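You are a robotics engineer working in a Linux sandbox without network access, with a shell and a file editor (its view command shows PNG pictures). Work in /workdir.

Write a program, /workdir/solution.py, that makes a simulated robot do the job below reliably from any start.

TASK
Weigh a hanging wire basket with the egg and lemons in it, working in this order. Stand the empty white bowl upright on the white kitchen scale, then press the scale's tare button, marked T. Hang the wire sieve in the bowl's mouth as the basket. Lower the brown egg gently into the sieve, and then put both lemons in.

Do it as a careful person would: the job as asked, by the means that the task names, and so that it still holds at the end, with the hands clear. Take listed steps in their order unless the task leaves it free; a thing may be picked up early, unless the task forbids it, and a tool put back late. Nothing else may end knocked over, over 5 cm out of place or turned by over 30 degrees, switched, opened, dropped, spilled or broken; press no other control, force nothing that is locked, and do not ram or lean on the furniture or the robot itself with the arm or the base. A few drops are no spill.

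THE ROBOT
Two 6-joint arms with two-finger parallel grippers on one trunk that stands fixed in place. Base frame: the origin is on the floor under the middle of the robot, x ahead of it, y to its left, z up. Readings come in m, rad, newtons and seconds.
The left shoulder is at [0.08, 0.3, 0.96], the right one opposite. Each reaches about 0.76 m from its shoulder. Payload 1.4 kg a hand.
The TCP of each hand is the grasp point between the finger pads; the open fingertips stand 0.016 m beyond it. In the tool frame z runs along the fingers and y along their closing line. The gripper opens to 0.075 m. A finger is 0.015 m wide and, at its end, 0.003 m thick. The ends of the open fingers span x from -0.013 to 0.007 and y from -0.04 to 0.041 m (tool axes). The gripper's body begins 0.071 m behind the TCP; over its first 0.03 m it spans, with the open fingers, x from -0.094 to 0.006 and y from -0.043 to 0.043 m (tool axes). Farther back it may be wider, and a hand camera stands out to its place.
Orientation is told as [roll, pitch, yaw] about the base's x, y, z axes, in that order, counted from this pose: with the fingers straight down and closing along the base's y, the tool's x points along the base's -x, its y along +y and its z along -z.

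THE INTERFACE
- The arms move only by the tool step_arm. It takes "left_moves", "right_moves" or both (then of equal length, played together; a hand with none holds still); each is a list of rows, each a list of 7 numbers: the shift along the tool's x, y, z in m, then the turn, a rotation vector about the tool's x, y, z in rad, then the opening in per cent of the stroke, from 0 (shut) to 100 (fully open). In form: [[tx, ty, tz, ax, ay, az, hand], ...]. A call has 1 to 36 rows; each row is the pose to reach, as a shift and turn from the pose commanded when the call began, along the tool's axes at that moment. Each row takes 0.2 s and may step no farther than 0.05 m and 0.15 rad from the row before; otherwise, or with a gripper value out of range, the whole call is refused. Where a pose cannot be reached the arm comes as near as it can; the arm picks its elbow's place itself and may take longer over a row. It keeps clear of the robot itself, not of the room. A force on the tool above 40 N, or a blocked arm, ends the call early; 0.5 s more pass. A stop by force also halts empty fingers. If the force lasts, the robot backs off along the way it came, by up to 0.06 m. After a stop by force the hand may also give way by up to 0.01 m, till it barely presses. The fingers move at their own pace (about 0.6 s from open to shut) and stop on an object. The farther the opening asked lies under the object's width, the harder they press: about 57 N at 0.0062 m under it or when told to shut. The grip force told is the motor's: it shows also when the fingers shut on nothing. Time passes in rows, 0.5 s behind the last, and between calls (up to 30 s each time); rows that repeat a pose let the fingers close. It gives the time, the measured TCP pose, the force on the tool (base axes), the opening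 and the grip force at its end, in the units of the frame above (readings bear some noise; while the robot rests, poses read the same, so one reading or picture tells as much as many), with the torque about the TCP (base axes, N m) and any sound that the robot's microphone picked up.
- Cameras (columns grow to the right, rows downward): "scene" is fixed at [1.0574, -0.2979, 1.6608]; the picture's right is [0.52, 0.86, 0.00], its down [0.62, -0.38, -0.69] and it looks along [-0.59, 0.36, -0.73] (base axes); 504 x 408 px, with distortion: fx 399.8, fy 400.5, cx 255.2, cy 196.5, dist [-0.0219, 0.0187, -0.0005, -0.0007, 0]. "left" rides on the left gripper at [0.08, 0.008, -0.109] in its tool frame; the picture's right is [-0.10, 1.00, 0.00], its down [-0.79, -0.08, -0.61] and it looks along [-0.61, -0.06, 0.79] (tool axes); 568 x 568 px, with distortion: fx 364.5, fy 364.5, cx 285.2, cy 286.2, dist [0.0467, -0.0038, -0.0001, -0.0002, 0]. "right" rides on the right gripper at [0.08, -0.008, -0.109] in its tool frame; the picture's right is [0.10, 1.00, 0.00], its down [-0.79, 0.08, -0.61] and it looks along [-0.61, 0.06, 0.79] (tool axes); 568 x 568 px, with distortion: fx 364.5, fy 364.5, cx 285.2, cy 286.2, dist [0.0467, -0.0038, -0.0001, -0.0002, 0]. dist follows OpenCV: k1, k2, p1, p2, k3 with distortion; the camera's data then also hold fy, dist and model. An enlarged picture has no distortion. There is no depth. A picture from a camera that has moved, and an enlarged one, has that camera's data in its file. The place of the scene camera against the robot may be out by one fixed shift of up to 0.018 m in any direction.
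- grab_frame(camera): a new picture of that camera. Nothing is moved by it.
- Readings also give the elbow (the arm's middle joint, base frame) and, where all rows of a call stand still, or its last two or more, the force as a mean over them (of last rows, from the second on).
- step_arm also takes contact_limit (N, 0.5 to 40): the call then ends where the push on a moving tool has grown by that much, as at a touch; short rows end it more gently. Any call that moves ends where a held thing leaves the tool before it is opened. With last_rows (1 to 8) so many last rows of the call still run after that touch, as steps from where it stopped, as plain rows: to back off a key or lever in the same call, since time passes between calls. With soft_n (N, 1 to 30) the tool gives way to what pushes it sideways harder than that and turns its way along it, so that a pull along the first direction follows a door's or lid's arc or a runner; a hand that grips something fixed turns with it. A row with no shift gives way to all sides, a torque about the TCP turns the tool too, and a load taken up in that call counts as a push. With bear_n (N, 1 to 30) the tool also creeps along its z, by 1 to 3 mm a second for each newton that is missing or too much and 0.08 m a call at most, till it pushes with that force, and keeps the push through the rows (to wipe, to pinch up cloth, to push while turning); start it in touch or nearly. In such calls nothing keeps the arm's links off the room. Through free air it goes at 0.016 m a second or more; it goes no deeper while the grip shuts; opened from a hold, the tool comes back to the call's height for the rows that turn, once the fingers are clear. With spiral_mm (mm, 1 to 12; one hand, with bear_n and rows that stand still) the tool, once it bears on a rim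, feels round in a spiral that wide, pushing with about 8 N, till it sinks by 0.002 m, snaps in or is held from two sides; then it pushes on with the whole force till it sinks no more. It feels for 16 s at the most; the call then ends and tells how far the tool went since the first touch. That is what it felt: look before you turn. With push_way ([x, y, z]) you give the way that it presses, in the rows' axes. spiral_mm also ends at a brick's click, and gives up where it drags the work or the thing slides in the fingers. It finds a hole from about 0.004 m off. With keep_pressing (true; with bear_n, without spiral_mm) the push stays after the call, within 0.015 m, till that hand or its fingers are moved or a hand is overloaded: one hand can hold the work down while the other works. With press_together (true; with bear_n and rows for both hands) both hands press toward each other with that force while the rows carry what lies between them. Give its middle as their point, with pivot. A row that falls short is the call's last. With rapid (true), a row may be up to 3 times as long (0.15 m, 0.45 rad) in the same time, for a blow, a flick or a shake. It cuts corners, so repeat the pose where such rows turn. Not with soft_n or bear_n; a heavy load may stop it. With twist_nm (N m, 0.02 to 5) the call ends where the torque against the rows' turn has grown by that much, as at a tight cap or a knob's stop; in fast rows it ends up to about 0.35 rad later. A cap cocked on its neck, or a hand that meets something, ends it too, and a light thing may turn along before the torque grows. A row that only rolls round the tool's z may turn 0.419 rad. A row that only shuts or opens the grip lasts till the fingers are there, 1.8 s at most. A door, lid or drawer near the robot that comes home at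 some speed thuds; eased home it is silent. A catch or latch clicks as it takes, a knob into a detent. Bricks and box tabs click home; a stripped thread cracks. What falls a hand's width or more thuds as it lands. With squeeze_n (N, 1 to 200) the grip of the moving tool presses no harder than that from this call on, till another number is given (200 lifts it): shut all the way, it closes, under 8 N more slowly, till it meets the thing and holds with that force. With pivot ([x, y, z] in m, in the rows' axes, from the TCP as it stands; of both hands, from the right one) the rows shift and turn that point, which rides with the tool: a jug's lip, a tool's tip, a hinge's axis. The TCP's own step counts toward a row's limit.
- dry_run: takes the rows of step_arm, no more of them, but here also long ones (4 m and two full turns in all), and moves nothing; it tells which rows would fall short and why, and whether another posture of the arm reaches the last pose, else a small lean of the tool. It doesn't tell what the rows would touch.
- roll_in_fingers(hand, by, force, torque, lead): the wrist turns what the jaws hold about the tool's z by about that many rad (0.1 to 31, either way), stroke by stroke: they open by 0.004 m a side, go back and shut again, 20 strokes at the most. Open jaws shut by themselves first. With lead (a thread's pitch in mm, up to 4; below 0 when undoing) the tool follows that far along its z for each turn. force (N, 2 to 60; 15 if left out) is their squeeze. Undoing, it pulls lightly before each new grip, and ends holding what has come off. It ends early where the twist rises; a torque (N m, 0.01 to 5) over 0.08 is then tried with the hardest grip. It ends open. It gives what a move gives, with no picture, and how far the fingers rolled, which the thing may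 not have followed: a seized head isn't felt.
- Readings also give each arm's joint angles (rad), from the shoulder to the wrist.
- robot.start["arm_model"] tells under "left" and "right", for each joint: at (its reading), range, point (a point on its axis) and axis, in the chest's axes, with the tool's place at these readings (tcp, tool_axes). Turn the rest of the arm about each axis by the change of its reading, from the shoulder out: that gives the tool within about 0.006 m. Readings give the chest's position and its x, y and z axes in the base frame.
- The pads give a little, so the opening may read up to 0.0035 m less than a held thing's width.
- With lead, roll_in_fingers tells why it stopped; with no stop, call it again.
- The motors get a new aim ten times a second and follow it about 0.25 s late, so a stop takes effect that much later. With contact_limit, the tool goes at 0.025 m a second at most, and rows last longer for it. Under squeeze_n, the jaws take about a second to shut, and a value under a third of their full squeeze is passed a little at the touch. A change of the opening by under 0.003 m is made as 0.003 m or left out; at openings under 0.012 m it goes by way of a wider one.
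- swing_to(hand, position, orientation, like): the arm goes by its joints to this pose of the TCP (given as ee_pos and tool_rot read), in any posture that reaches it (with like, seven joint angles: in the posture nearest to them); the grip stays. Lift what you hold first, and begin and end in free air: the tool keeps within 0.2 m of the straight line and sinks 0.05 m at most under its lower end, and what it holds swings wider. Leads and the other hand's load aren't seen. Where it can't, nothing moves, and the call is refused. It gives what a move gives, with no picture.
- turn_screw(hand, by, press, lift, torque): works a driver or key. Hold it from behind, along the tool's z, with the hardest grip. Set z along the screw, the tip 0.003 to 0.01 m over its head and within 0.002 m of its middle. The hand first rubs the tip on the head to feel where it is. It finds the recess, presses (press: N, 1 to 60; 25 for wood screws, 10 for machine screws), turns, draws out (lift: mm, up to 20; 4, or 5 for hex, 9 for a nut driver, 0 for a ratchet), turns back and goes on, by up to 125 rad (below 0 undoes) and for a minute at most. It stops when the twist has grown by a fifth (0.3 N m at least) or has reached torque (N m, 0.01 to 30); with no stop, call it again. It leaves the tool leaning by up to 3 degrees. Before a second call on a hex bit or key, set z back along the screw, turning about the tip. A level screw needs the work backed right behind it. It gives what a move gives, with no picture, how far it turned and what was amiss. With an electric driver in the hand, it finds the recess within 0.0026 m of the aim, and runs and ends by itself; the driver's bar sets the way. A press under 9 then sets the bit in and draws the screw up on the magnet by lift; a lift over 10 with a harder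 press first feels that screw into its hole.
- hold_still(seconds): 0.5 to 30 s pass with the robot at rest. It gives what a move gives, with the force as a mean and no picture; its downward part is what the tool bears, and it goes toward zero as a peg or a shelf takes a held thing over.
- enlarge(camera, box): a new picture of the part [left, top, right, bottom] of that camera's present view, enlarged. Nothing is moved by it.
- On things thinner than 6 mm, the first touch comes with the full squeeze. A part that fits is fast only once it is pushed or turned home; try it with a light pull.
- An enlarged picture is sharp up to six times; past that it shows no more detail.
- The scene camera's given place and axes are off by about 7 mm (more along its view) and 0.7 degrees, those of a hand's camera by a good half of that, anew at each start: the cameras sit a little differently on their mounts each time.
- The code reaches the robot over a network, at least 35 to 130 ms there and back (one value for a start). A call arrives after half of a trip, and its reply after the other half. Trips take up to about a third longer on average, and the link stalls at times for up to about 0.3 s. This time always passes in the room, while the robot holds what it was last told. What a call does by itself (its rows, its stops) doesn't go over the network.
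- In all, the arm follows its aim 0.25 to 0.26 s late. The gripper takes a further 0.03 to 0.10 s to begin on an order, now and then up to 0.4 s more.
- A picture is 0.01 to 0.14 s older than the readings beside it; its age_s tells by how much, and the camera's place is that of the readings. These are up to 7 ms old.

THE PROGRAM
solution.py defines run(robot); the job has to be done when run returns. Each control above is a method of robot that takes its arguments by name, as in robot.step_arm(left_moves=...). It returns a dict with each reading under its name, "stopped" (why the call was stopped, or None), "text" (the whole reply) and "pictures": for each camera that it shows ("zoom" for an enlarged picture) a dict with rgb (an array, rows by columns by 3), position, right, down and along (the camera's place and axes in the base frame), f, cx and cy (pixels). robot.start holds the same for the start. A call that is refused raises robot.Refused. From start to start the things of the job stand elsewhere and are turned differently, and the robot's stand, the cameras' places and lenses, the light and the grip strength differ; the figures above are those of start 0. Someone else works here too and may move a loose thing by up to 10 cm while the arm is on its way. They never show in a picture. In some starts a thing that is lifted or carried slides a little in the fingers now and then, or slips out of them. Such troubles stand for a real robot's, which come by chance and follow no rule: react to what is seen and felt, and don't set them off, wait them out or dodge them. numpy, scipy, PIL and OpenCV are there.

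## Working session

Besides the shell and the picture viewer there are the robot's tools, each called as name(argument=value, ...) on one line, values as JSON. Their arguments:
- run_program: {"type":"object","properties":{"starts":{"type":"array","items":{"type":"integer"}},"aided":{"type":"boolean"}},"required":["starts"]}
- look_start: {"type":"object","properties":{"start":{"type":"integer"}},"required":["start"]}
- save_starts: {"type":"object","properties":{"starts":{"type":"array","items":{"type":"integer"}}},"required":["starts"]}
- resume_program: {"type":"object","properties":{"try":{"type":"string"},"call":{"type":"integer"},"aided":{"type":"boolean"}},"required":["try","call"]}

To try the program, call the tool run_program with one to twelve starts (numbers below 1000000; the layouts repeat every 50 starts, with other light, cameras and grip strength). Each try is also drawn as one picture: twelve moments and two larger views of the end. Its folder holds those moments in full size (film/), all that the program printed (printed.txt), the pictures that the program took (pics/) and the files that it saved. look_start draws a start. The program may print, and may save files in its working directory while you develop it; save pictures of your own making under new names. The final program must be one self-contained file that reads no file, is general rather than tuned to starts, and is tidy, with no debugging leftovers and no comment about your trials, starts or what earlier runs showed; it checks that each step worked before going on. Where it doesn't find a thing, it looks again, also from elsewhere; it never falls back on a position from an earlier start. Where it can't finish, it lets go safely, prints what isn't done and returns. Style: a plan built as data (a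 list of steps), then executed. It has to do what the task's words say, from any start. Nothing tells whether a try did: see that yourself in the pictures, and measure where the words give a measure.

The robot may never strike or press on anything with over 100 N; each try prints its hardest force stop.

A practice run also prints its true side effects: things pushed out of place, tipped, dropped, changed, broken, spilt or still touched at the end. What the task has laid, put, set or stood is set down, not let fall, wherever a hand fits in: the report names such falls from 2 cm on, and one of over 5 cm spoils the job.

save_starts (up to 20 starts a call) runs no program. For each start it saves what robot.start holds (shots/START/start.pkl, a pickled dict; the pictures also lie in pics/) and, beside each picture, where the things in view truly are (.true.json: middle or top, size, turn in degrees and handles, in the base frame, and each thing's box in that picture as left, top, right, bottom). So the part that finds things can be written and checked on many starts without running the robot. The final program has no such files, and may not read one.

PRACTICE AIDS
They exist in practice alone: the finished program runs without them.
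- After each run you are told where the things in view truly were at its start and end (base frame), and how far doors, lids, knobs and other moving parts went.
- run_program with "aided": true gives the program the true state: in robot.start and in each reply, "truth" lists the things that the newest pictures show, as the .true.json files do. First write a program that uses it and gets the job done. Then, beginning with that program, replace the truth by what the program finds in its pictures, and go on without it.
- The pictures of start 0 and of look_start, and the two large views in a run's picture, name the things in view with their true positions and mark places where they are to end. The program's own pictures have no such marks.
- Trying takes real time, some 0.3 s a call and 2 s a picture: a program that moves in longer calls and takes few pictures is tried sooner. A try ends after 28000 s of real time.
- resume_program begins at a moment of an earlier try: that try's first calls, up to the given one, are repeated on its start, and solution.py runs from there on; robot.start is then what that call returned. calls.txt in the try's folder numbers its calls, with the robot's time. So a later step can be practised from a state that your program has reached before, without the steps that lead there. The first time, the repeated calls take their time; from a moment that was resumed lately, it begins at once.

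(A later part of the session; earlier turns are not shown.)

```bash
cd /workdir && cat src/c_vision.py src/d_world.py
```

```text
# ---------------------------------------------------------------- pictures

class View:
    """One picture, with what is needed to measure in it."""

    def __init__(self, source, picture, white):
        self.source, self.picture = source, picture
        rgb = np.float32(picture["rgb"]) / np.float32(white)
        self.colour = rgb / (rgb.sum(-1, keepdims=True) + 12)
        red, green, blue = np.moveaxis(self.colour, -1, 0)
        self.channels = {"grey": np.log(rgb.mean(-1) + 10),
                         "yellow": 2 * np.clip(green - blue, 0.06, 0.3),
                         "brown": 4 * np.clip(red - green - 0.5 * np.maximum(green - blue - 0.11, 0), -0.01, 0.1)}
        self.hidden = np.zeros(rgb.shape[:2], np.uint8)
        self.told = camera_pose(picture)

    def pixels(self, points):
        """Where points of the camera's frame show."""
        depth = np.maximum(points[..., 2], 1e-3)
        x, y = points[..., 0] / depth, points[..., 1] / depth
        k1, k2, p1, p2, k3 = self.picture.get("dist", np.zeros(5))
        r2 = np.minimum(x * x + y * y, 2.5)
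        gain = 1 + r2 * (k1 + r2 * (k2 + r2 * k3))
        x, y = x * gain + 2 * p1 * x * y + p2 * (r2 + 2 * x * x), y * gain + p1 * (r2 + 2 * y * y) + 2 * p2 * x * y
        f = self.picture["f"]
        pixels = np.stack([f * x + self.picture["cx"], self.picture.get("fy", f) * y + self.picture["cy"]], -1)
        return np.clip(pixels, -5000, 5000)

    def hide(self, points, border):
        """Mask out a convex body, given by points of the camera's frame."""
        points = points[points[:, 2] > 0.01]
        if len(points) > 2:
            hull = cv2.convexHull(np.int32(self.pixels(points)))
            cv2.fillConvexPoly(self.hidden, hull, 1)
            cv2.polylines(self.hidden, [hull], True, 1, 2 * border)

    def shows(self, pixels):
        return sample(self.hidden, pixels, order=0, outside=1) == 0


def camera_pose(picture):
    pose = shift(*picture["position"])
    pose[:3, :3] = Rotation.from_matrix(np.c_[picture["right"], picture["down"], picture["along"]]).as_matrix()
    return pose


def sample(image, pixels, order=1, outside=None):
    return map_coordinates(image, [pixels[..., 1], pixels[..., 0]], order=order,
                           mode="nearest" if outside is None else "constant", cval=outside or 0)


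def white_of(view, camera):
    """The camera's colour cast, taken from the grey worktop."""
    top = block((0.42, -0.35, COUNTER), (0.85, 0.35, COUNTER), (60, 90, 1))
    pixels = view.pixels(place(inverse(camera), top))
    column, row = np.int32(pixels[view.shows(pixels)]).T
    colour = np.median(view.colour[row, column], axis=0) if len(row) > 100 else np.ones(3)
    return colour / colour.mean()


def scan(view, camera, shape, guess, span, count):
    """The likeliest poses of a shape near a guess, from edges in the picture laid flat at its height."""
    cell, eye, level = 0.002, camera[:3, 3], guess[2, 3] + shape.height
    templates = []
    for yaw in (np.arange(0, shape.period, shape.yaw_step) + shape.period / 2) % shape.period - shape.period / 2:
        pose = nudged(guess, np.r_[0, 0, 0, 0, 0, yaw])
        points, kinds = shape.outline((inverse(pose) @ camera)[:3, 3])
        rays = place(pose, points) - eye
        flat = (eye + rays * (level - eye[2]) / np.minimum(rays[..., 2:], -0.01) - guess[:3, 3]) @ (1, 1j, 0)
        templates.append((pose, flat[:, 2] / cell, np.exp(1j * np.angle(flat[:, -1] - flat[:, 0])) / 1j, kinds))
    half = int(min(max(np.abs(spots).max() for _, spots, _, _ in templates), 200)) + 2
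    rows, columns = (int(reach / cell) + half for reach in span)
    ground = np.dstack([*np.mgrid[-rows:rows + 1, -columns:columns + 1] * cell + guess[:2, 3, None, None],
                        np.full((2 * rows + 1, 2 * columns + 1), level)])
    pixels = view.pixels(place(inverse(camera), ground))
    grey = shape.channel == "grey"
    blur = max(0.5, 0.4 * cell * view.picture["f"] / norm(guess[:3, 3] - eye))
    image = sample(cv2.GaussianBlur(view.channels[shape.channel], (0, 0), blur), pixels)
    down, across = np.gradient(cv2.GaussianBlur(image, (0, 0), 0.5))
    slope = -(down + 1j * across) * cv2.erode(np.uint8(view.shows(pixels)), np.ones((3, 3)))
    slope /= np.sqrt(cv2.GaussianBlur(np.abs(slope) ** 2, (0, 0), 2.5)) + (0.005 if grey else 0.1)
    lines = slope * np.exp(1j * np.angle(slope)) * grey
    field = cv2.GaussianBlur(np.float32(np.dstack([slope.real, slope.imag, lines.real, lines.imag])), (0, 0), 1)
    scores = []
    for _, spots, normals, kinds in templates:
        steps, wires = 0.8 * normals * kinds, normals ** 2
        template = np.zeros((2 * half + 1, 2 * half + 1, 4), np.float32)
        at = np.clip(np.int32(np.round([spots.real, spots.imag])) + half, 0, 2 * half)
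        np.add.at(template, tuple(at), np.c_[steps.real, steps.imag, wires.real, wires.imag])
        scores.append(cv2.matchTemplate(field, template, cv2.TM_CCORR))
    scores, found = np.array(scores), []
    for _ in range(count):
        turn, row, column = np.unravel_index(scores.argmax(), scores.shape)
        found.append(moved(templates[turn][0], np.array([row + half - rows, column + half - columns, 0]) * cell))
        turns = np.arange(turn - 3, turn + 4) % len(templates)
        scores[turns, max(row - 18, 0):row + 19, max(column - 18, 0):column + 19] = -np.inf
    return found


def edge_offsets(view, image, pixels, normals, kinds, wire_width, reach):
    """How far along each stroke's normal the picture has the edge, and whether it has one."""
    steps = np.arange(-reach - 4, reach + 4.1, 0.5)
    probes = pixels[:, :, None] + steps[:, None] * normals[:, None, None]
    slope = -2 * gaussian_filter1d(sample(image, probes).mean(1), 1.5, axis=1, order=1)
    window = np.exp(-0.5 * ((steps[:, None] - steps) / np.clip(wire_width, 1, 8)[:, None, None]) ** 2)
    ridge = np.einsum("sij,sj->si", window, np.abs(slope)) / window[:, len(steps) // 2].sum(1, keepdims=True)
    response = np.where(kinds[:, None] == WIRE, ridge, slope * kinds[:, None])
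    response *= view.shows(probes[:, 2])
    liking = np.tanh(response / 0.1) * np.exp(-0.5 * (steps / reach) ** 2)
    peak = (response[:, 1:-1] > response[:, :-2]) & (response[:, 1:-1] >= response[:, 2:])
    at = np.argmax(np.where(peak, liking[:, 1:-1], -1), axis=1) + 1
    before, top, after = (response[np.arange(len(at)), at + k] for k in (-1, 0, 1))
    offsets = steps[at] + 0.25 * np.clip((before - after) / np.minimum(before - 2 * top + after, -1e-9), -1, 1)
    return offsets, (top > 0.008) & peak.any(1)


@dataclass
class Sighting:
    """A thing's pose in a camera's frame. root @ gap(true pose, relative) should equal target."""
    view: View
    relative: np.ndarray
    root: np.ndarray
    target: np.ndarray
    shown: float                # the share of the outline that nothing hides
    match: float                # the share of that which the picture bears out
    guess: np.ndarray = None    # the pose in the base frame from which it was traced


def trace(view, shape, relative, covariance, reach, blocked=None):
    """Draw a shape's outline onto the picture's edges, beginning reach pixels around a guess."""
    start, prior, f = relative, inverse(covariance), view.picture["f"]
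    image = view.channels[shape.channel]
    for reach in np.geomspace(max(reach, 3), 2.5, 7):
        points, kinds = shape.outline(inverse(relative)[:3, 3])
        points = place(relative, points)
        pixels, middle = view.pixels(points), points[:, 2]
        along = pixels[:, -1] - pixels[:, 0]
        normals = along[:, ::-1] * (-1, 1) / (norm(along, axis=1, keepdims=True) + 1e-9)
        depth = np.maximum(middle[:, 2], 0.01)
        shown = view.shows(pixels).all(1)
        if blocked:
            shown &= ~blocked(middle)
        offsets, found = edge_offsets(view, image, pixels, normals, kinds, WIRE_RADIUS * f / depth, reach)
        pull = np.c_[normals, -(normals * middle[:, :2]).sum(1) / depth] * (f / depth)[:, None]
        slopes = np.c_[pull, np.cross(middle - relative[:3, 3], pull)]
        noise = np.hypot(0.5, 0.6 * shape.slack * f / depth)
        step = np.zeros(6)
        for _ in range(4):
            misses = offsets - slopes @ step
            weights = (found & shown) / (1 + (misses / np.maximum(noise, reach / 3)) ** 2) ** 2 / (2 * noise) ** 2
            information = slopes.T @ (weights[:, None] * slopes)
            evidence = slopes.T @ (weights * offsets)
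            step = np.linalg.solve(information + prior, evidence + prior @ gap(start, relative))
        relative = nudged(relative, step)
    agrees = found & shown & (np.abs(offsets - slopes @ step) < 1.8 * noise)
    values, vectors = np.linalg.eigh(information)
    root = np.sqrt(np.maximum(values, 1e-6))[:, None] * vectors.T
    target = np.linalg.solve(root.T, evidence - information @ step)
    unknown = np.diag(np.r_[[shape.slack] * 3, [0.004] * 3] ** 2)
    unknown[:3, :3] += np.outer(relative[:3, 3], relative[:3, 3]) * (0.5 * shape.slack / shape.size) ** 2
    soften = inverse(np.linalg.cholesky(np.eye(6) + root @ unknown @ root.T))
    return Sighting(view, relative, soften @ root, soften @ target, shown.mean(), agrees.sum() / max(shown.sum(), 1))


# ---------------------------------------------------------------- the estimate

SAG = 0.25 * DEG                                # the part of a joint's error that changes with posture


def read_pose(reply, side):
    pose = shift(*reply[side + "_ee_pos"])
    pose[:3, :3] = Rotation.from_euler("xyz", reply[side + "_tool_rot"]).as_matrix()
    return pose @ spin(Y, np.pi)


def spread_of(across, up, tilt, turn):
    return np.array([across, across, up, tilt, tilt, turn])


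class World:
    """A Kalman filter over the things' poses and the errors of the cameras and joints.

    A thing's pose is kept in the base frame, or in the tool's frame while a hand holds it.
    """

    def __init__(self, start):
        spreads = {"scene": spread_of(0.012, 0.012, 0.8 * DEG, 0.8 * DEG)}
        for side in SIDES:
            spreads[side, "offset"] = np.full(6, 2 * DEG)
            spreads[side, "sag"] = np.full(6, SAG)
            spreads[side, "mount"] = spread_of(0.005, 0.005, 0.4 * DEG, 0.4 * DEG)
        self.errors = {key: np.zeros(6) for key in spreads}
        spreads.update({name: np.ones(6) for name in THINGS})
        self.slot = {key: slice(6 * k, 6 * k + 6) for k, key in enumerate(spreads)}
        self.covariance = np.diag(np.concatenate(list(spreads.values())) ** 2)
        self.mounts = {side: inverse(read_pose(start, side)) @ camera_pose(start["pictures"][side]) for side in SIDES}
        self.readings, self.openings = {}, {}
        self.poses, self.holders, self.spreads = {}, {}, {}
        self.note(start)

    def note(self, reply):
        """Take in the arms' readings."""
        for side in SIDES:
            self.note_tool(side, read_pose(reply, side))
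            self.openings[side] = reply[side + "_grip_width"]

    def note_tool(self, side, reading):
        joints = joints_for(side, reading)[0]
        kept = np.exp(-norm(joints - self.readings.get(side, joints)) / 0.8)
        self.errors[side, "sag"] *= kept
        self.loosen((side, "sag"), kept, np.full(6, SAG) * np.sqrt(1 - kept ** 2))
        self.readings[side] = joints

    def loosen(self, key, kept, spread):
        slot = self.slot[key]
        self.covariance[slot] *= kept
        self.covariance[:, slot] *= kept
        self.covariance[slot, slot] += np.diag(spread ** 2)

    def put(self, name, pose, spread, holder=None):
        """Begin anew with a thing that has come to rest, or into a hand, at about this pose."""
        self.poses[name] = inverse(self.tool(holder)) @ pose if holder else pose
        self.holders[name], self.spreads[name] = holder, spread
        self.loosen(name, 0, spread)
        if holder:
            slot, pivot = self.slot[name], lever(self.poses[name][:3, 3])
            self.covariance[slot, slot] = pivot @ self.covariance[slot, slot] @ pivot.T

    def forget(self, name):
        for table in (self.poses, self.holders):
            table.pop(name, None)

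    def offset(self, side):
        return self.errors[side, "offset"] + self.errors[side, "sag"]

    def joints(self, side):
        return self.readings[side] + self.offset(side)

    def tool(self, side):
        return tool_at(side, self.joints(side))

    def pose(self, name):
        holder = self.holders[name]
        return self.tool(holder) @ self.poses[name] if holder else self.poses[name]

    def mount(self, side):
        return nudged(self.mounts[side], self.errors[side, "mount"])

    def camera(self, view):
        if view.source == "scene":
            return nudged(view.told, self.errors["scene"])
        return self.tool(view.source) @ self.mount(view.source)

    def slopes(self, key, side, point):
        """The twist at a point per change of the state: of its part key, carried by an arm or not."""
        slopes = np.zeros((6, len(self.covariance)))
        slopes[:, self.slot[key]] = both(self.tool(side)) if side else np.eye(6)
        if side:
            frames = links(side, self.joints(side))
            columns = [np.r_[np.cross(frame[:3, axis], point - frame[:3, 3]), frame[:3, axis]]
                       for frame, axis in zip(frames, JOINT_AXES)]
            slopes[:, self.slot[side, "offset"]] = slopes[:, self.slot[side, "sag"]] = np.transpose(columns)
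        return slopes

    def expect(self, view, name):
        """A thing's pose in the frame of a view's camera, and its slopes. No name means the camera's own hand."""
        side = view.source if view.source in SIDES else None
        camera = self.camera(view)
        pose = self.pose(name) if name else self.tool(side)
        of_camera = self.slopes((side, "mount") if side else "scene", side, camera[:3, 3])
        of_thing = self.slopes(name or (side, "sag"), self.holders[name] if name else side, pose[:3, 3])
        return inverse(camera) @ pose, both(camera).T @ (of_thing - lever(pose[:3, 3] - camera[:3, 3]) @ of_camera)

    def doubt(self, view, name):
        slopes = self.expect(view, name)[1]
        return slopes @ self.covariance @ slopes.T

    def weigh(self, sighting, name):
        """What is new in a sighting, its slopes, and the inverse of its covariance."""
        relative, slopes = self.expect(sighting.view, name)
        slopes = sighting.root @ slopes
        news = sighting.target - sighting.root @ gap(relative, sighting.relative)
        return news, slopes, inverse(slopes @ self.covariance @ slopes.T + np.eye(6))

    def surprise(self, sighting, name):
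        news, _, weight = self.weigh(sighting, name)
        return np.sqrt(news @ weight @ news)

    def learn(self, sighting, name):
        applied = np.zeros(len(self.covariance))
        for _ in range(3):
            news, slopes, weight = self.weigh(sighting, name)
            gain = self.covariance @ slopes.T @ weight
            step = gain @ (news + slopes @ applied) - applied
            applied += step
            for key in self.errors:
                self.errors[key] += step[self.slot[key]]
            for key in self.poses:
                self.poses[key] = nudged(self.poses[key], step[self.slot[key]])
        covariance = self.covariance - gain @ slopes @ self.covariance
        self.covariance = (covariance + covariance.T) / 2
```

```bash
cd /workdir && cat src/e_eyes.py src/g_arm.py
```

```text
# ---------------------------------------------------------------- looking

SURE, FAIR = 0.8, 0.6                           # shares of an outline that have to be borne out


class Eyes:
    """Takes pictures and keeps the world's estimate in line with them."""

    def __init__(self, robot, world):
        self.robot, self.world, self.whites = robot, world, {}
        self.overview = View("scene", robot.start["pictures"]["scene"], np.ones(3))
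        self.known_to_scene = set()             # a repeat of these from the fixed camera tells nothing new
        for side in SIDES:
            view = View(side, robot.start["pictures"][side], np.ones(3))
            fingers = trace(view, Fingers(world.openings[side]), world.expect(view, None)[0],
                            world.doubt(view, None), reach=30)
            if fingers.match > FAIR:
                world.learn(fingers, None)

    def view(self, source, picture):
        """A picture made ready: the colour cast taken out and the robot masked."""
        world = self.world
        view = View(source, picture, self.whites.get(source, np.ones(3)))
        to_camera = inverse(world.camera(view))
        for side in SIDES:
            parts = [place(world.tool(side), part) for part in hand_parts(world.openings[side])]
            for part in parts[:3] if side == source else parts + link_parts(side, world.joints(side)):
                points = place(to_camera, part)
                view.hide(points, int((0.002 if side == source else 0.006) * picture["f"] / norm(points.mean(0))))
        if source in self.whites:
            return view
        self.whites[source] = white_of(view, world.camera(view))
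        return self.view(source, picture)

    def take(self, source):
        picture = self.robot.grab_frame(camera=source)["pictures"][source]
        if source in SIDES:
            self.world.note_tool(source, camera_pose(picture) @ inverse(self.world.mounts[source]))
        return self.view(source, picture)

    def close_up(self, pose, size):
        """The scene camera's enlarged view of a place, if it has that place in sight."""
        point = place(inverse(self.world.camera(self.overview)), pose[None, :3, 3])[0]
        whole = np.array(self.overview.hidden.shape[::-1])
        middle = self.overview.pixels(point)
        if np.any(np.abs(middle / whole - 0.5) > 0.55):
            return None
        half = whole * np.clip(size * self.overview.picture["f"] / point[2] / whole[1], 0.085, 0.5)
        middle = np.clip(middle, half, whole - half)
        box = [int(edge) for edge in (*(middle - half), *(middle + half))]
        return self.view("scene", self.robot.enlarge(camera="scene", box=box)["pictures"]["zoom"])

    def blocked(self, name, camera, points):
        """Which points of a thing, given in a camera's frame, lie behind another thing or before its twin."""
        shape, hidden = THINGS[name], np.zeros(len(points), bool)
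        for other in self.world.poses:
            if other != name and (THINGS[other] is not SIEVE or shape.channel == "grey"):
                nearer = np.arange(-0.1 if THINGS[other] is shape else 0.008, 0.25, 0.005)[:, None, None]
                rays = points * (1 - np.minimum(nearer / norm(points, axis=1, keepdims=True), 1))
                hidden |= THINGS[other].distance(place(inverse(self.world.pose(other)) @ camera, rays)).min(0) < 0.002
        return hidden

    def fit(self, view, name, guess, covariance, reach):
        """Trace a thing from a guess that is right within reach. A wrong colour counts as no match."""
        shape, camera = THINGS[name], self.world.camera(view)
        relative = inverse(camera) @ guess
        sighting = trace(view, shape, relative, covariance, min(reach * view.picture["f"] / norm(relative[:3, 3]), 40),
                         lambda points: self.blocked(name, camera, points))
        patch = place(sighting.relative, shape.patch)
        pixels = view.pixels(patch)
        column, row = np.int32(pixels[view.shows(pixels) & ~self.blocked(name, camera, patch)]).T
        if len(row) and not shape.colour_fits(np.median(view.colour[row, column], axis=0)):
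            sighting.match = 0.0
        sighting.guess = guess
        return sighting

    def play(self, view, spread):
        """The covariance in a camera's frame of a pose that has this spread in the base frame."""
        turn = both(self.world.camera(view))
        return turn.T @ np.diag(np.minimum(spread, spread_of(0.008, 0.015, 0.3, 0.3)) ** 2) @ turn

    def is_taken(self, name, pose):
        """Whether another thing is known to be at this pose."""
        return any(norm((self.world.pose(other) - pose)[:3, 3]) < 0.035 and THINGS[other].height == THINGS[name].height
                   for other in self.world.poses if other != name)

    def search(self, view, name, guess, span, spread):
        """The best sighting of a thing within span of a guess."""
        shape, best = THINGS[name], None
        covariance = self.play(view, np.maximum(spread, spread_of(0, 0.012, 2 * DEG, 0)))
        for pose in scan(view, self.world.camera(view), shape, guess, span, 6):
            if self.is_taken(name, pose):
                continue
            coarse = view.source == "scene" and view.picture["f"] < 1.2 * self.overview.picture["f"]
            near = coarse and self.close_up(moved(pose, shape.height * UP), shape.size) or view
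            sighting = self.fit(near, name, pose, covariance, 0.005)
            if sighting.shown > 0.4 and (best is None or sighting.match > best.match):
                best = sighting
                if best.match > SURE and best.shown > 0.7:
                    break
        return best if best and best.match > FAIR else None

    def put(self, name, pose, spread, holder=None):
        self.world.put(name, pose, spread, holder)
        self.known_to_scene.discard(name)

    def accept(self, name, sighting):
        """Learn from a sighting. One that doesn't agree with the estimate means that the thing has moved."""
        world = self.world
        if world.surprise(sighting, name) > 5:
            self.put(name, sighting.guess, world.spreads[name], world.holders[name])
        if sighting.view.source != "scene" or name not in self.known_to_scene:
            world.learn(sighting, name)
        if sighting.view.source == "scene":
            self.known_to_scene.add(name)

    def refit(self, view, name):
        """Trace a thing from where it is thought to be; None if too little of it shows."""
        pose, doubt = self.world.pose(name), self.world.doubt(view, name)
        play = self.play(view, np.minimum(self.world.spreads[name], spread_of(0.002, 0.002, 0.03, 0.03)))
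        best = self.fit(view, name, pose, doubt + play, 0.004)
        if best.match < 0.9 and best.shown > 0:
            wide = self.fit(view, name, pose, doubt + play, np.clip(2.5 * np.sqrt(doubt[0, 0] + doubt[1, 1]), 0.009, 0.03))
            best = wide if wide.match > best.match else best
        return best if best.shown > 0.3 else None

    def glance(self, name, view):
        """Learn from a thing that happens to be in a view, if it is plainly where it was."""
        sighting = self.refit(view, name)
        if sighting and sighting.match > SURE and self.world.surprise(sighting, name) < 4:
            self.accept(name, sighting)

    def look(self, name, hand_view=None):
        """Bring a thing up to date with the scene camera and a hand's picture. False if neither shows it."""
        world, shape = self.world, THINGS[name]
        near = self.close_up(moved(world.pose(name), shape.height * UP), shape.size * 1.15)
        views = [view for view in (near, hand_view) if view]
        best = max([sighting.match for sighting in (self.refit(view, name) for view in views) if sighting], default=0)
        if best < SURE and not world.holders[name]:
            spread = world.spreads[name]
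            for view in filter(None, (self.take("scene"), hand_view)):
                other = self.search(view, name, world.pose(name), np.minimum(2 * spread[:2], 0.13), spread)
                if other and other.match > max(best, FAIR) + 0.1:
                    self.accept(name, other)
                    views, best = [view for view in views if view.source != other.view.source], other.match
                    break
        for view in views:
            sighting = self.refit(view, name)
            if sighting and sighting.match > max(FAIR, best - 0.25):
                self.accept(name, sighting)
        return best > FAIR

    def digits(self, view):
        """How many digits the scale's display shows in a view; None if it can't be made out."""
        sighting = self.refit(view, "scale")
        if not sighting or sighting.match < FAIR:
            return None
        field = block((-0.009, -0.028, 0), (0.009, 0.028, 0), (37, 113, 1))
        points = place(sighting.relative @ SCALE.display, field)
        pixels = view.pixels(points)
        if not view.shows(pixels).all() or self.blocked("scale", self.world.camera(view), points[::20]).any():
            return None
        grey = sample(view.channels["grey"], pixels).reshape(113, 37)
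        ink = np.percentile(grey, 85, axis=1) - np.percentile(grey, 5, axis=1)
        inked = np.flatnonzero(ink > max(0.5 * np.percentile(ink, 90), 0.15))
        return round((np.ptp(inked) * 0.0005 - 0.02) / 0.0105) if len(inked) else None


# ---------------------------------------------------------------- moving

FREE, CARRYING, CLOSE = 0.04, 0.028, 0.012      # the longest step of a row


class Arm:
    """One arm. Each move is asked for as a step from where the arm has got to, so that its lag drops out."""

    def __init__(self, robot, world, side):
        self.robot, self.world, self.side = robot, world, side
        self.opening = STROKE
        self.parked = False
        self.heard = ""                         # during the last call

    @property
    def tool(self):
        return self.world.tool(self.side)

    @property
    def load(self):
        """The name of what the hand holds."""
        return next((name for name, holder in self.world.holders.items() if holder == self.side), None)

    def play(self, steps, openings, **options):
        """One call of step_arm."""
        rows = np.c_[steps[:, :3, 3], Rotation.from_matrix(steps[:, :3, :3]).as_rotvec(), 100 * openings / STROKE]
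        reply = self.robot.step_arm(**{self.side + "_moves": rows.tolist()}, **options)
        self.world.note(reply)
        self.opening, self.parked = openings[-1], False
        self.heard = str(reply.get("heard", ""))
        if reply["stopped"]:
            raise Setback(f"the {self.side} arm stopped: {reply['stopped']}")

    def follow(self, way, pace):
        """Go along a list of true joint angles, easing in and out."""
        way = way - self.world.offset(self.side)
        steps = np.diff(tool_at(self.side, way), axis=0)
        lengths = np.maximum(norm(steps[:, :3, 3], axis=1) / pace, norm(steps[:, :3, :3], axis=(1, 2)) / 0.19)
        run = np.r_[0, np.cumsum(lengths + 1e-9)]
        count = int(1.35 * run[-1]) + 1
        share = np.arange(count + 1) / count
        marks = run[-1] * (share - 0.33 * np.sin(2 * np.pi * share) / (2 * np.pi))
        tools = tool_at(self.side, np.transpose([np.interp(marks, run, column) for column in way.T]))
        for first in range(0, count, 36):
            steps = inverse(tools[first]) @ tools[first + 1:first + 37]
            self.play(steps, np.full(len(steps), self.opening))

    def slide(self, goal, pace=CLOSE):
        """Go straight to a pose."""
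        start = self.tool
        line = np.array([nudged(start, share * gap(goal, start)) for share in np.linspace(0, 1, 9)])
        self.follow(joints_for(self.side, line)[0], pace)

    def settle(self, goal, tolerance=0.0015, tries=4):
        """Go straight to a pose, and on until the readings agree with it."""
        for _ in range(tries):
            miss = gap(goal, self.tool)
            if norm(miss[:3]) < tolerance and norm(miss[3:]) < 10 * tolerance:
                break
            self.slide(goal)

    def travel(self, goal):
        """Go to a pose by a way that is clear of everything."""
        load = self.load and (self.world.poses[self.load], THINGS[self.load])
        way = Room(self.world, self.side).path(self.world.joints(self.side), joints_for(self.side, goal)[0],
                                               hand_body(self.world.openings[self.side]), load)
        self.follow(way, CARRYING if load else FREE)

    def set_fingers(self, opening, rows=3, **options):
        openings = np.r_[np.linspace(self.opening, opening, rows + 1)[1:], opening]
        self.play(np.tile(np.eye(4), (rows + 1, 1, 1)), openings, **options)

    def rise(self, height):
        """Lift the hand until no part of it is below a height, drawing it in where it could not reach."""
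        goal = moved(self.tool, UP * max(height - place(self.tool, hand_body(STROKE)[:, :3])[:, 2].min(), 0))
        inward = -0.005 * spin(Z, heading_to(self.side, goal[:3, 3]))[:3, 0]
        for _ in range(20):
            if joints_for(self.side, goal)[1] < 0.012:
                goal = moved(goal, inward)
        self.slide(goal, CARRYING)

    def park(self, eye, swings=(20, 45, 70, 95)):
        """Fold the arm up at the side, at the swing where it hides least of the worktop from an eye."""
        if self.parked:
            return
        middle, span = np.r_[WORK_MIDDLE, COUNTER], np.r_[WORK_SPAN, 0] * 0.8
        sights = eye + np.linspace(0, 1, 25)[:, None, None] * (block(middle - span, middle + span, (6, 9, 1)) - eye)

        def posture(swing):
            return np.array([swing * DEG * SIDES[self.side], -0.45, 1.55, 1.4, 0, 0])

        def hidden(swing):
            spots = np.array([frame[:3, 3] for frame in links(self.side, posture(swing))[1:]])
            spots = np.r_[spots, (spots[1:] + spots[:-1]) / 2]
            return (norm(sights[:, :, None] - spots, axis=-1).min((0, 2)) < 0.09).sum() + swing / 30

        self.travel(tool_at(self.side, posture(min(swings, key=hidden))))
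        self.parked = True
```

```bash
cd /workdir && cat src/f_planner.py
```

```text
# ---------------------------------------------------------------- planning

FAULT = 1000                                    # the cost of a pose that is out of reach or collides
CLUTTER = COUNTER + 0.13                        # other things may stand this high, away from the known ones


def lack(value, wanted, unit):
    """The cost of a value that falls short."""
    return (np.maximum(wanted - value, 0) / unit) ** 2


def best_of(cost, ranges, rounds=16, count=160, first=None):
    """The values within ranges that cost least, and their cost, by differential evolution."""
    random, (low, high) = np.random.default_rng(0), np.transpose(ranges)
    trials = random.uniform(low, high, (5 * count, len(low)))
    if first is not None:
        trials[0] = first
    kept, costs = trials[:0], np.zeros(0)
    for _ in range(rounds):
        kept, costs = np.r_[kept, trials], np.r_[costs, cost(*trials.T)]
        order = np.argsort(costs)[:count // 8]
        kept, costs = kept[order], costs[order]
        one, two, three = kept[random.integers(len(kept), size=(3, count))]
        jitter = random.normal(size=one.shape) * (high - low) * random.choice((0.003, 0.02, 0.1), (count, 1))
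        trials = np.clip(one + 0.6 * (two - three) + jitter * (random.random(one.shape) < 0.5), low, high)
    return kept[0], costs[0]


def between(start, end, share):
    """A pose part of the way from one to another nearby."""
    pose = start + share * (end - start)
    pose[..., :3, :3] /= norm(pose[..., :3, :3], axis=-2, keepdims=True)
    return pose


def heading_to(side, point):
    return np.arctan2(*(point - arm_base(side))[1::-1])


def drawn_back(tool, length):
    return tool @ shift(z=-length)


class Room:
    """The obstacles as they stand now, as one arm has to mind them."""

    def __init__(self, world, side):
        self.side, self.offset = side, world.offset(side)
        self.poses = {name: world.pose(name) for name in world.poses if not world.holders[name]}

    def clearance(self, pose, body, without=()):
        """How far a body at each of these poses is from the worktop and the things."""
        points, radii = place(np.float32(pose), np.float32(body[:, :3])), np.float32(body[:, 3])
        nearest = np.full(points.shape[:-1], np.inf, np.float32)
        apart = nearest.copy()
        for name, thing in self.poses.items():
            local = place(np.float32(inverse(thing)), points)
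            aside = np.hypot(local[..., 0], local[..., 1])
            apart = np.minimum(apart, aside - THINGS[name].size / 3)
            close = aside < THINGS[name].size * 1.4 + 0.05
            if name not in without:
                nearest[close] = np.minimum(nearest[close], THINGS[name].distance(local[close]))
        ground = np.interp(apart, (0.15, 0.19), (COUNTER, CLUTTER))
        return (np.minimum(nearest, points[..., 2] - ground) - radii).min(-1)

    def crowding(self, pose, body, wanted=0.012, without=()):
        clear = self.clearance(pose, body, without)
        return lack(clear, wanted, 0.004) + FAULT * (clear < 0.0015) * (1 - 50 * clear)

    def strain(self, pose):
        """The cost of reaching these tool poses."""
        joints, stretch = joints_for(self.side, pose)
        joints = joints - self.offset
        spare = np.minimum(joints - JOINT_LOW, JOINT_HIGH - joints)[..., (0, 1, 3, 4, 5)].min(-1)
        beyond = np.maximum(0.005 - stretch, 0) * 50 + np.maximum(0.04 - spare, 0) * 5
        return lack(stretch, 0.025, 0.01) + lack(spare, 0.2, 0.1) + FAULT * (beyond > 0) * (1 + beyond)

    def path(self, start, end, hand, load=None):
        """Joint angles on a way that arches over whatever is between. A load is (pose in the tool, shape)."""
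        share = np.linspace(0, 1, 41)[:, None]
        arch, skew = np.sin(np.pi * share), np.sin(2 * np.pi * share)

        def ways(*bends):
            bends = np.transpose(bends)[..., None, :]
            return start + share * (end - start) + arch * bends[..., :6] + skew * bends[..., 6:]

        def clearances(tools):
            clear = self.clearance(tools, hand)
            return np.minimum(clear, self.clearance(tools @ load[0], load[1].body)) if load else clear

        ends = clearances(tool_at(self.side, np.array([start, end]))) - 0.001
        wanted = np.minimum(np.minimum(ends[0] + 0.1 * share, ends[1] + 0.1 * (1 - share)), 0.03)[2:-2:2, 0]

        def cost(*bends):
            joints = ways(*bends)[..., 2:-2:2, :]
            tools = tool_at(self.side, joints)
            clear = clearances(tools)
            total = lack(clear, wanted, 0.005) + FAULT * (clear < np.minimum(wanted, 0.004))
            total += lack(np.minimum(joints - JOINT_LOW, JOINT_HIGH - joints).min(-1), 0.05, 0.01)
            total += lack(joints[..., 2], 0.3, 0.05) + lack(tools[..., 0, 3], 0.2, 0.02)
            if load and not isinstance(load[1], Fruit):
                total += lack(-tilt_of(tools @ load[0]), -12 * DEG, 4 * DEG)
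            return total.sum(-1) + 10 * np.square(bends).sum(0)

        bends = np.zeros(12)
        if cost(*bends) > 0.5:
            bends, price = best_of(cost, [(-0.7, 0.7)] * 6 + [(-0.2, 0.2)] * 6, 14, 64, first=bends)
            if price > FAULT:
                raise Setback("no free way for the arm")
        return ways(*bends)

    def viewpoint(self, point, rolls):
        """A tool pose, high above everything, from which the hand's camera looks down on a point."""
        hand = hand_body(STROKE)

        def tool(turn, tilt, roll, far):
            aim = pointing(heading_to(self.side, point) + turn, tilt) @ spin(Z, roll)
            return shift(*point) @ aim @ shift(0.3 * far - 0.08, 0, 0.11 - far)

        def cost(turn, tilt, roll, far):
            pose = tool(turn, tilt, roll, far)
            lowest = place(pose, hand[:, :3])[..., 2].min(-1)
            slant = np.pi - tilt_of(pose @ spin(Y, -0.3))
            return (self.strain(pose) + self.crowding(pose, hand, 0.04) + lack(lowest, CLUTTER + 0.02, 0.005)
                    + (far / 0.2) ** 2 + 6 * slant ** 2 + 2 * turn ** 2)

        return tool(*best_of(cost, [(-0.6, 0.6), (0, 1.3), rolls, (0.22, 0.5)], 8, 80)[0])


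Grasp = namedtuple("Grasp", "tool price values")
Delivery = namedtuple("Delivery", "over down price values")


class Handling:
    """How a kind of thing is gripped, and how it is brought onto its support.

    grasp and delivery turn batches of values, taken from their ranges, into tool poses and a cost.
    """
    hover, rise = 0.07, 0.03
    unloading = 0.6                             # the share of the arm's sag that is taken back before letting go

    def corrected(self, down, goal, held):
        """The set-down pose that brings a thing to its goal as it sits in the fingers now."""
        return goal @ inverse(held) if self.keeps_stance else moved(down, (goal - down @ held)[:3, 3])

    def taking(self, room, name, values):
        pose = room.poses[name]
        grasp, cost = self.grasp(pose, *values)
        hand, hover = hand_body(self.opening), drawn_back(grasp, self.hover)
        cost = cost + room.strain(grasp) + room.strain(hover) + room.strain(moved(grasp, self.rise * UP))
        cost += room.crowding(grasp, hand, 0.008) + room.crowding(drawn_back(grasp, 0.02), hand, 0.008)
        return grasp, cost + room.crowding(hover, hand)

    def giving(self, room, name, held, values):
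        over, down, cost = self.delivery(room, name, held, *values)
        hand = hand_body(self.released(name))
        cost = cost + room.strain(over) + room.strain(down)
        for tool in (over, between(over, down, 0.5), down):
            cost += room.crowding(tool, hand, without=[name])
        return over, down, cost

    def plan_grasp(self, room, name, earlier=None):
        """The best grasp from which the thing can also be set down; if there is an earlier one, like that."""
        count = len(self.grasp_ranges)

        def cost(*values):
            grasp, total = self.taking(room, name, values[:count])
            if earlier:
                total += 2 * norm(grasp - earlier.tool, axis=(-1, -2))
            if self.keeps_stance:
                total += self.giving(room, name, inverse(grasp) @ room.poses[name], values[count:])[2]
            return total

        ranges = self.grasp_ranges + self.delivery_ranges * self.keeps_stance
        values, price = best_of(cost, ranges, first=earlier and earlier.values)
        grasp = self.grasp(room.poses[name], *values[:count])[0]
        if not self.keeps_stance and not earlier and price < FAULT:
            price += self.plan_delivery(room, name, inverse(grasp) @ room.poses[name]).price
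        return Grasp(grasp, price, values)

    def plan_delivery(self, room, name, held, earlier=None):
        """The tool's best poses over the support and at the set-down; if there are earlier ones, like those."""
        def cost(*values):
            over, _, total = self.giving(room, name, held, values)
            return total + 3 * norm(over - earlier.over, axis=(-1, -2)) if earlier else total

        values = best_of(cost, self.delivery_ranges, 5 * len(self.delivery_ranges) + 3, first=earlier and earlier.values)[0]
        return Delivery(*self.giving(room, name, held, values), values)

    def is_seated(self, poses, name):
        """Whether the thing rests on its support as it should."""
        offset = (poses[name] - self.seat(poses))[:3, 3]
        across, up, tilt = self.tolerances
        return norm(offset[:2]) < across and abs(offset[2]) < up and tilt_of(poses[name]) <= tilt


class BowlHandling(Handling):
    """The bowl is pinched by its rim and stood on the scale's pan."""
    support, keeps_stance = "scale", True
    opening, squeeze, widths = 0.044, 200, (0.0008, 0.012)
    tolerances, landing = (0.036, 0.007, 6 * DEG), spread_of(0.1, 0.001, 0.5 * DEG, BOWL.turn)
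    grasp_ranges = [(-np.pi, np.pi), (-0.3, 1.1), (-1, 1)]
    delivery_ranges = [(-np.pi, np.pi), (-0.025, 0.025), (-0.025, 0.025)]

    def released(self, name):
        return 0.03

    def seat(self, poses):
        return poses["scale"] @ SCALE.pan

    def grasp(self, pose, around, tilt, way):
        wall = pose @ spin(Z, around) @ shift(0.0698, 0, 0.054) @ spin(Y, 14 * DEG)
        return wall @ pointing(np.sign(way) * np.pi / 2, tilt), 2 * tilt ** 2

    def delivery(self, room, name, held, turn, x, y):
        goal = self.seat(room.poses) @ shift(x, y) @ spin(Z, turn)
        down = goal @ inverse(held)
        cost = (x ** 2 + y ** 2) / 0.008 ** 2 + room.crowding(moved(goal, 0.005 * UP), BOWL.body, without=[name, "scale"])
        return moved(down, 0.02 * UP), down, cost


class SieveHandling(Handling):
    """The sieve is pinched across its handle and hung in the bowl's mouth."""
    support, keeps_stance = "bowl", True
    opening, squeeze, widths = 0.065, 200, (0.012, 0.034)
    tolerances, landing = (0.022, 0.015, 18 * DEG), spread_of(0.06, 0.005, 6 * DEG, SIEVE.turn)
    grasp_ranges = [(-0.19, -0.13), (0.0, 1.1)]
    delivery_ranges = [(-np.pi, np.pi)]
    hanging = 0.027                             # the height of its bottom over the bowl's foot

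    def released(self, name):
        return 0.05

    def seat(self, poses):
        return moved(poses["bowl"], self.hanging * UP)

    def grasp(self, pose, along, tilt):
        grasp = pose @ shift(along, 0, SIEVE.height) @ pointing(0, tilt) @ shift(0.004, 0, 0.002)
        return grasp, ((along + 0.14) / 0.02) ** 2 + (tilt - 0.5) ** 2 * 4

    def delivery(self, room, name, held, turn):
        goal = shift(*self.seat(room.poses)[:3, 3]) @ spin(Z, turn)
        down = goal @ inverse(held)
        cost = 6 * turn ** 2
        for other, pose in room.poses.items():
            if isinstance(THINGS[other], Fruit):
                above = shift(*pose[:2, 3], self.seat(room.poses)[2, 3] + SIEVE.height)
                cost = cost + lack(SIEVE.distance((inverse(goal) @ above)[..., :3, 3]), 0.08, 0.02)
        return moved(down, 0.06 * UP), down, cost


class FruitHandling(Handling):
    """An egg or a lemon is gripped across its width and let go as low in the basket as it can get."""
    support, keeps_stance = "sieve", False
    opening, unloading = STROKE, 0.3
    tolerances, landing = (0.07, 0.06, np.pi), spread_of(0.03, 0.015, 25 * DEG, Fruit.turn)
    grasp_ranges = [(-1, 1), (-0.3, 0.3), (-0.7, 0.7), (-0.9, 1.1), (-0.003, 0.008)]
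    delivery_ranges = [(-0.05, 0.05), (-0.05, 0.05), (0.022, 0.12), (-0.7, 0.7), (0.1, 1.25), (-0.8, 0.8),
                       (-0.01, 0.07), (-0.1, 0.45)]

    def __init__(self, shape, squeeze):
        self.shape, self.squeeze = shape, squeeze
        self.widths = (2 * shape.radius - 0.011, 2 * shape.radius + 0.009)

    def released(self, name):
        return 2 * self.shape.radius + 0.008

    def seat(self, poses):
        return poses["sieve"] @ shift(z=self.shape.radius + 0.02)

    def grasp(self, pose, way, skew, bank, tilt, depth):
        axis = shift(*pose[:3, 3]) @ spin(Z, yaw_of(pose) + np.pi * (way < 0) + skew)
        grasp = axis @ spin(X, bank) @ pointing(0, tilt) @ shift(0.005 - 0.3 * depth, 0, -depth)
        return grasp, (skew / 0.1) ** 2 + (bank / 0.3) ** 2 + (tilt - 0.4) ** 2 + ((depth + 0.003) / 0.008) ** 2

    def delivery(self, room, name, held, x, y, z, turn, tilt, roll, back, more_tilt):
        sieve = room.poses["sieve"]
        heading = heading_to(room.side, sieve[:3, 3]) + turn
        middle, grip = (sieve @ shift(x, y, z))[..., :3, 3], spin(Z, roll) @ shift(*-held[:3, 3])
        down = moved(pointing(heading, tilt) @ grip, middle)
        high = np.maximum(sieve[2, 3] + SIEVE.height + self.shape.size + 0.005 - middle[..., 2], 0.03)
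        way = np.stack([-back * np.cos(heading), -back * np.sin(heading), high], -1)
        over = moved(pointing(heading, tilt + more_tilt) @ grip, middle + way)
        cost = z / 0.002 + 2 * more_tilt ** 2 + roll ** 2
        for share, wanted in ((0, 0.015), (0.25, 0.012), (0.5, 0.008), (0.75, 0.004), (1, 0.002)):
            clear = room.clearance(between(over, down, share) @ held, self.shape.body, [name])
            cost = cost + lack(clear, wanted, wanted / 3)
        return over, down, cost


HANDLING = {"bowl": BowlHandling(), "sieve": SieveHandling(), "egg": FruitHandling(EGG, squeeze=12),
            "first lemon": FruitHandling(LEMON, squeeze=25), "second lemon": FruitHandling(LEMON, squeeze=25)}


def plan_press(room):
    """The pose of the shut hand with its lowest corner on the tare button, and its cost."""
    button, hand = (room.poses["scale"] @ SCALE.button)[:3, 3], hand_body(0)

    def tool(turn, tilt):
        return shift(*button) @ pointing(heading_to(room.side, button) + turn, tilt) @ shift(-0.005, 0, -0.016)

    def cost(turn, tilt):
        pose = tool(turn, tilt)
        return (room.strain(moved(pose, 0.02 * UP)) + room.strain(drawn_back(pose, 0.07)) + turn ** 2 + 3 * tilt ** 2
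                + room.crowding(moved(pose, 0.012 * UP), hand) + room.crowding(pose, hand, without=["scale"])
                + room.crowding(drawn_back(pose, 0.07), hand_body(STROKE)))

    values, price = best_of(cost, [(-0.8, 0.8), (0.2, 1.0)], 8, 80)
    return Grasp(tool(*values), price, values)
```

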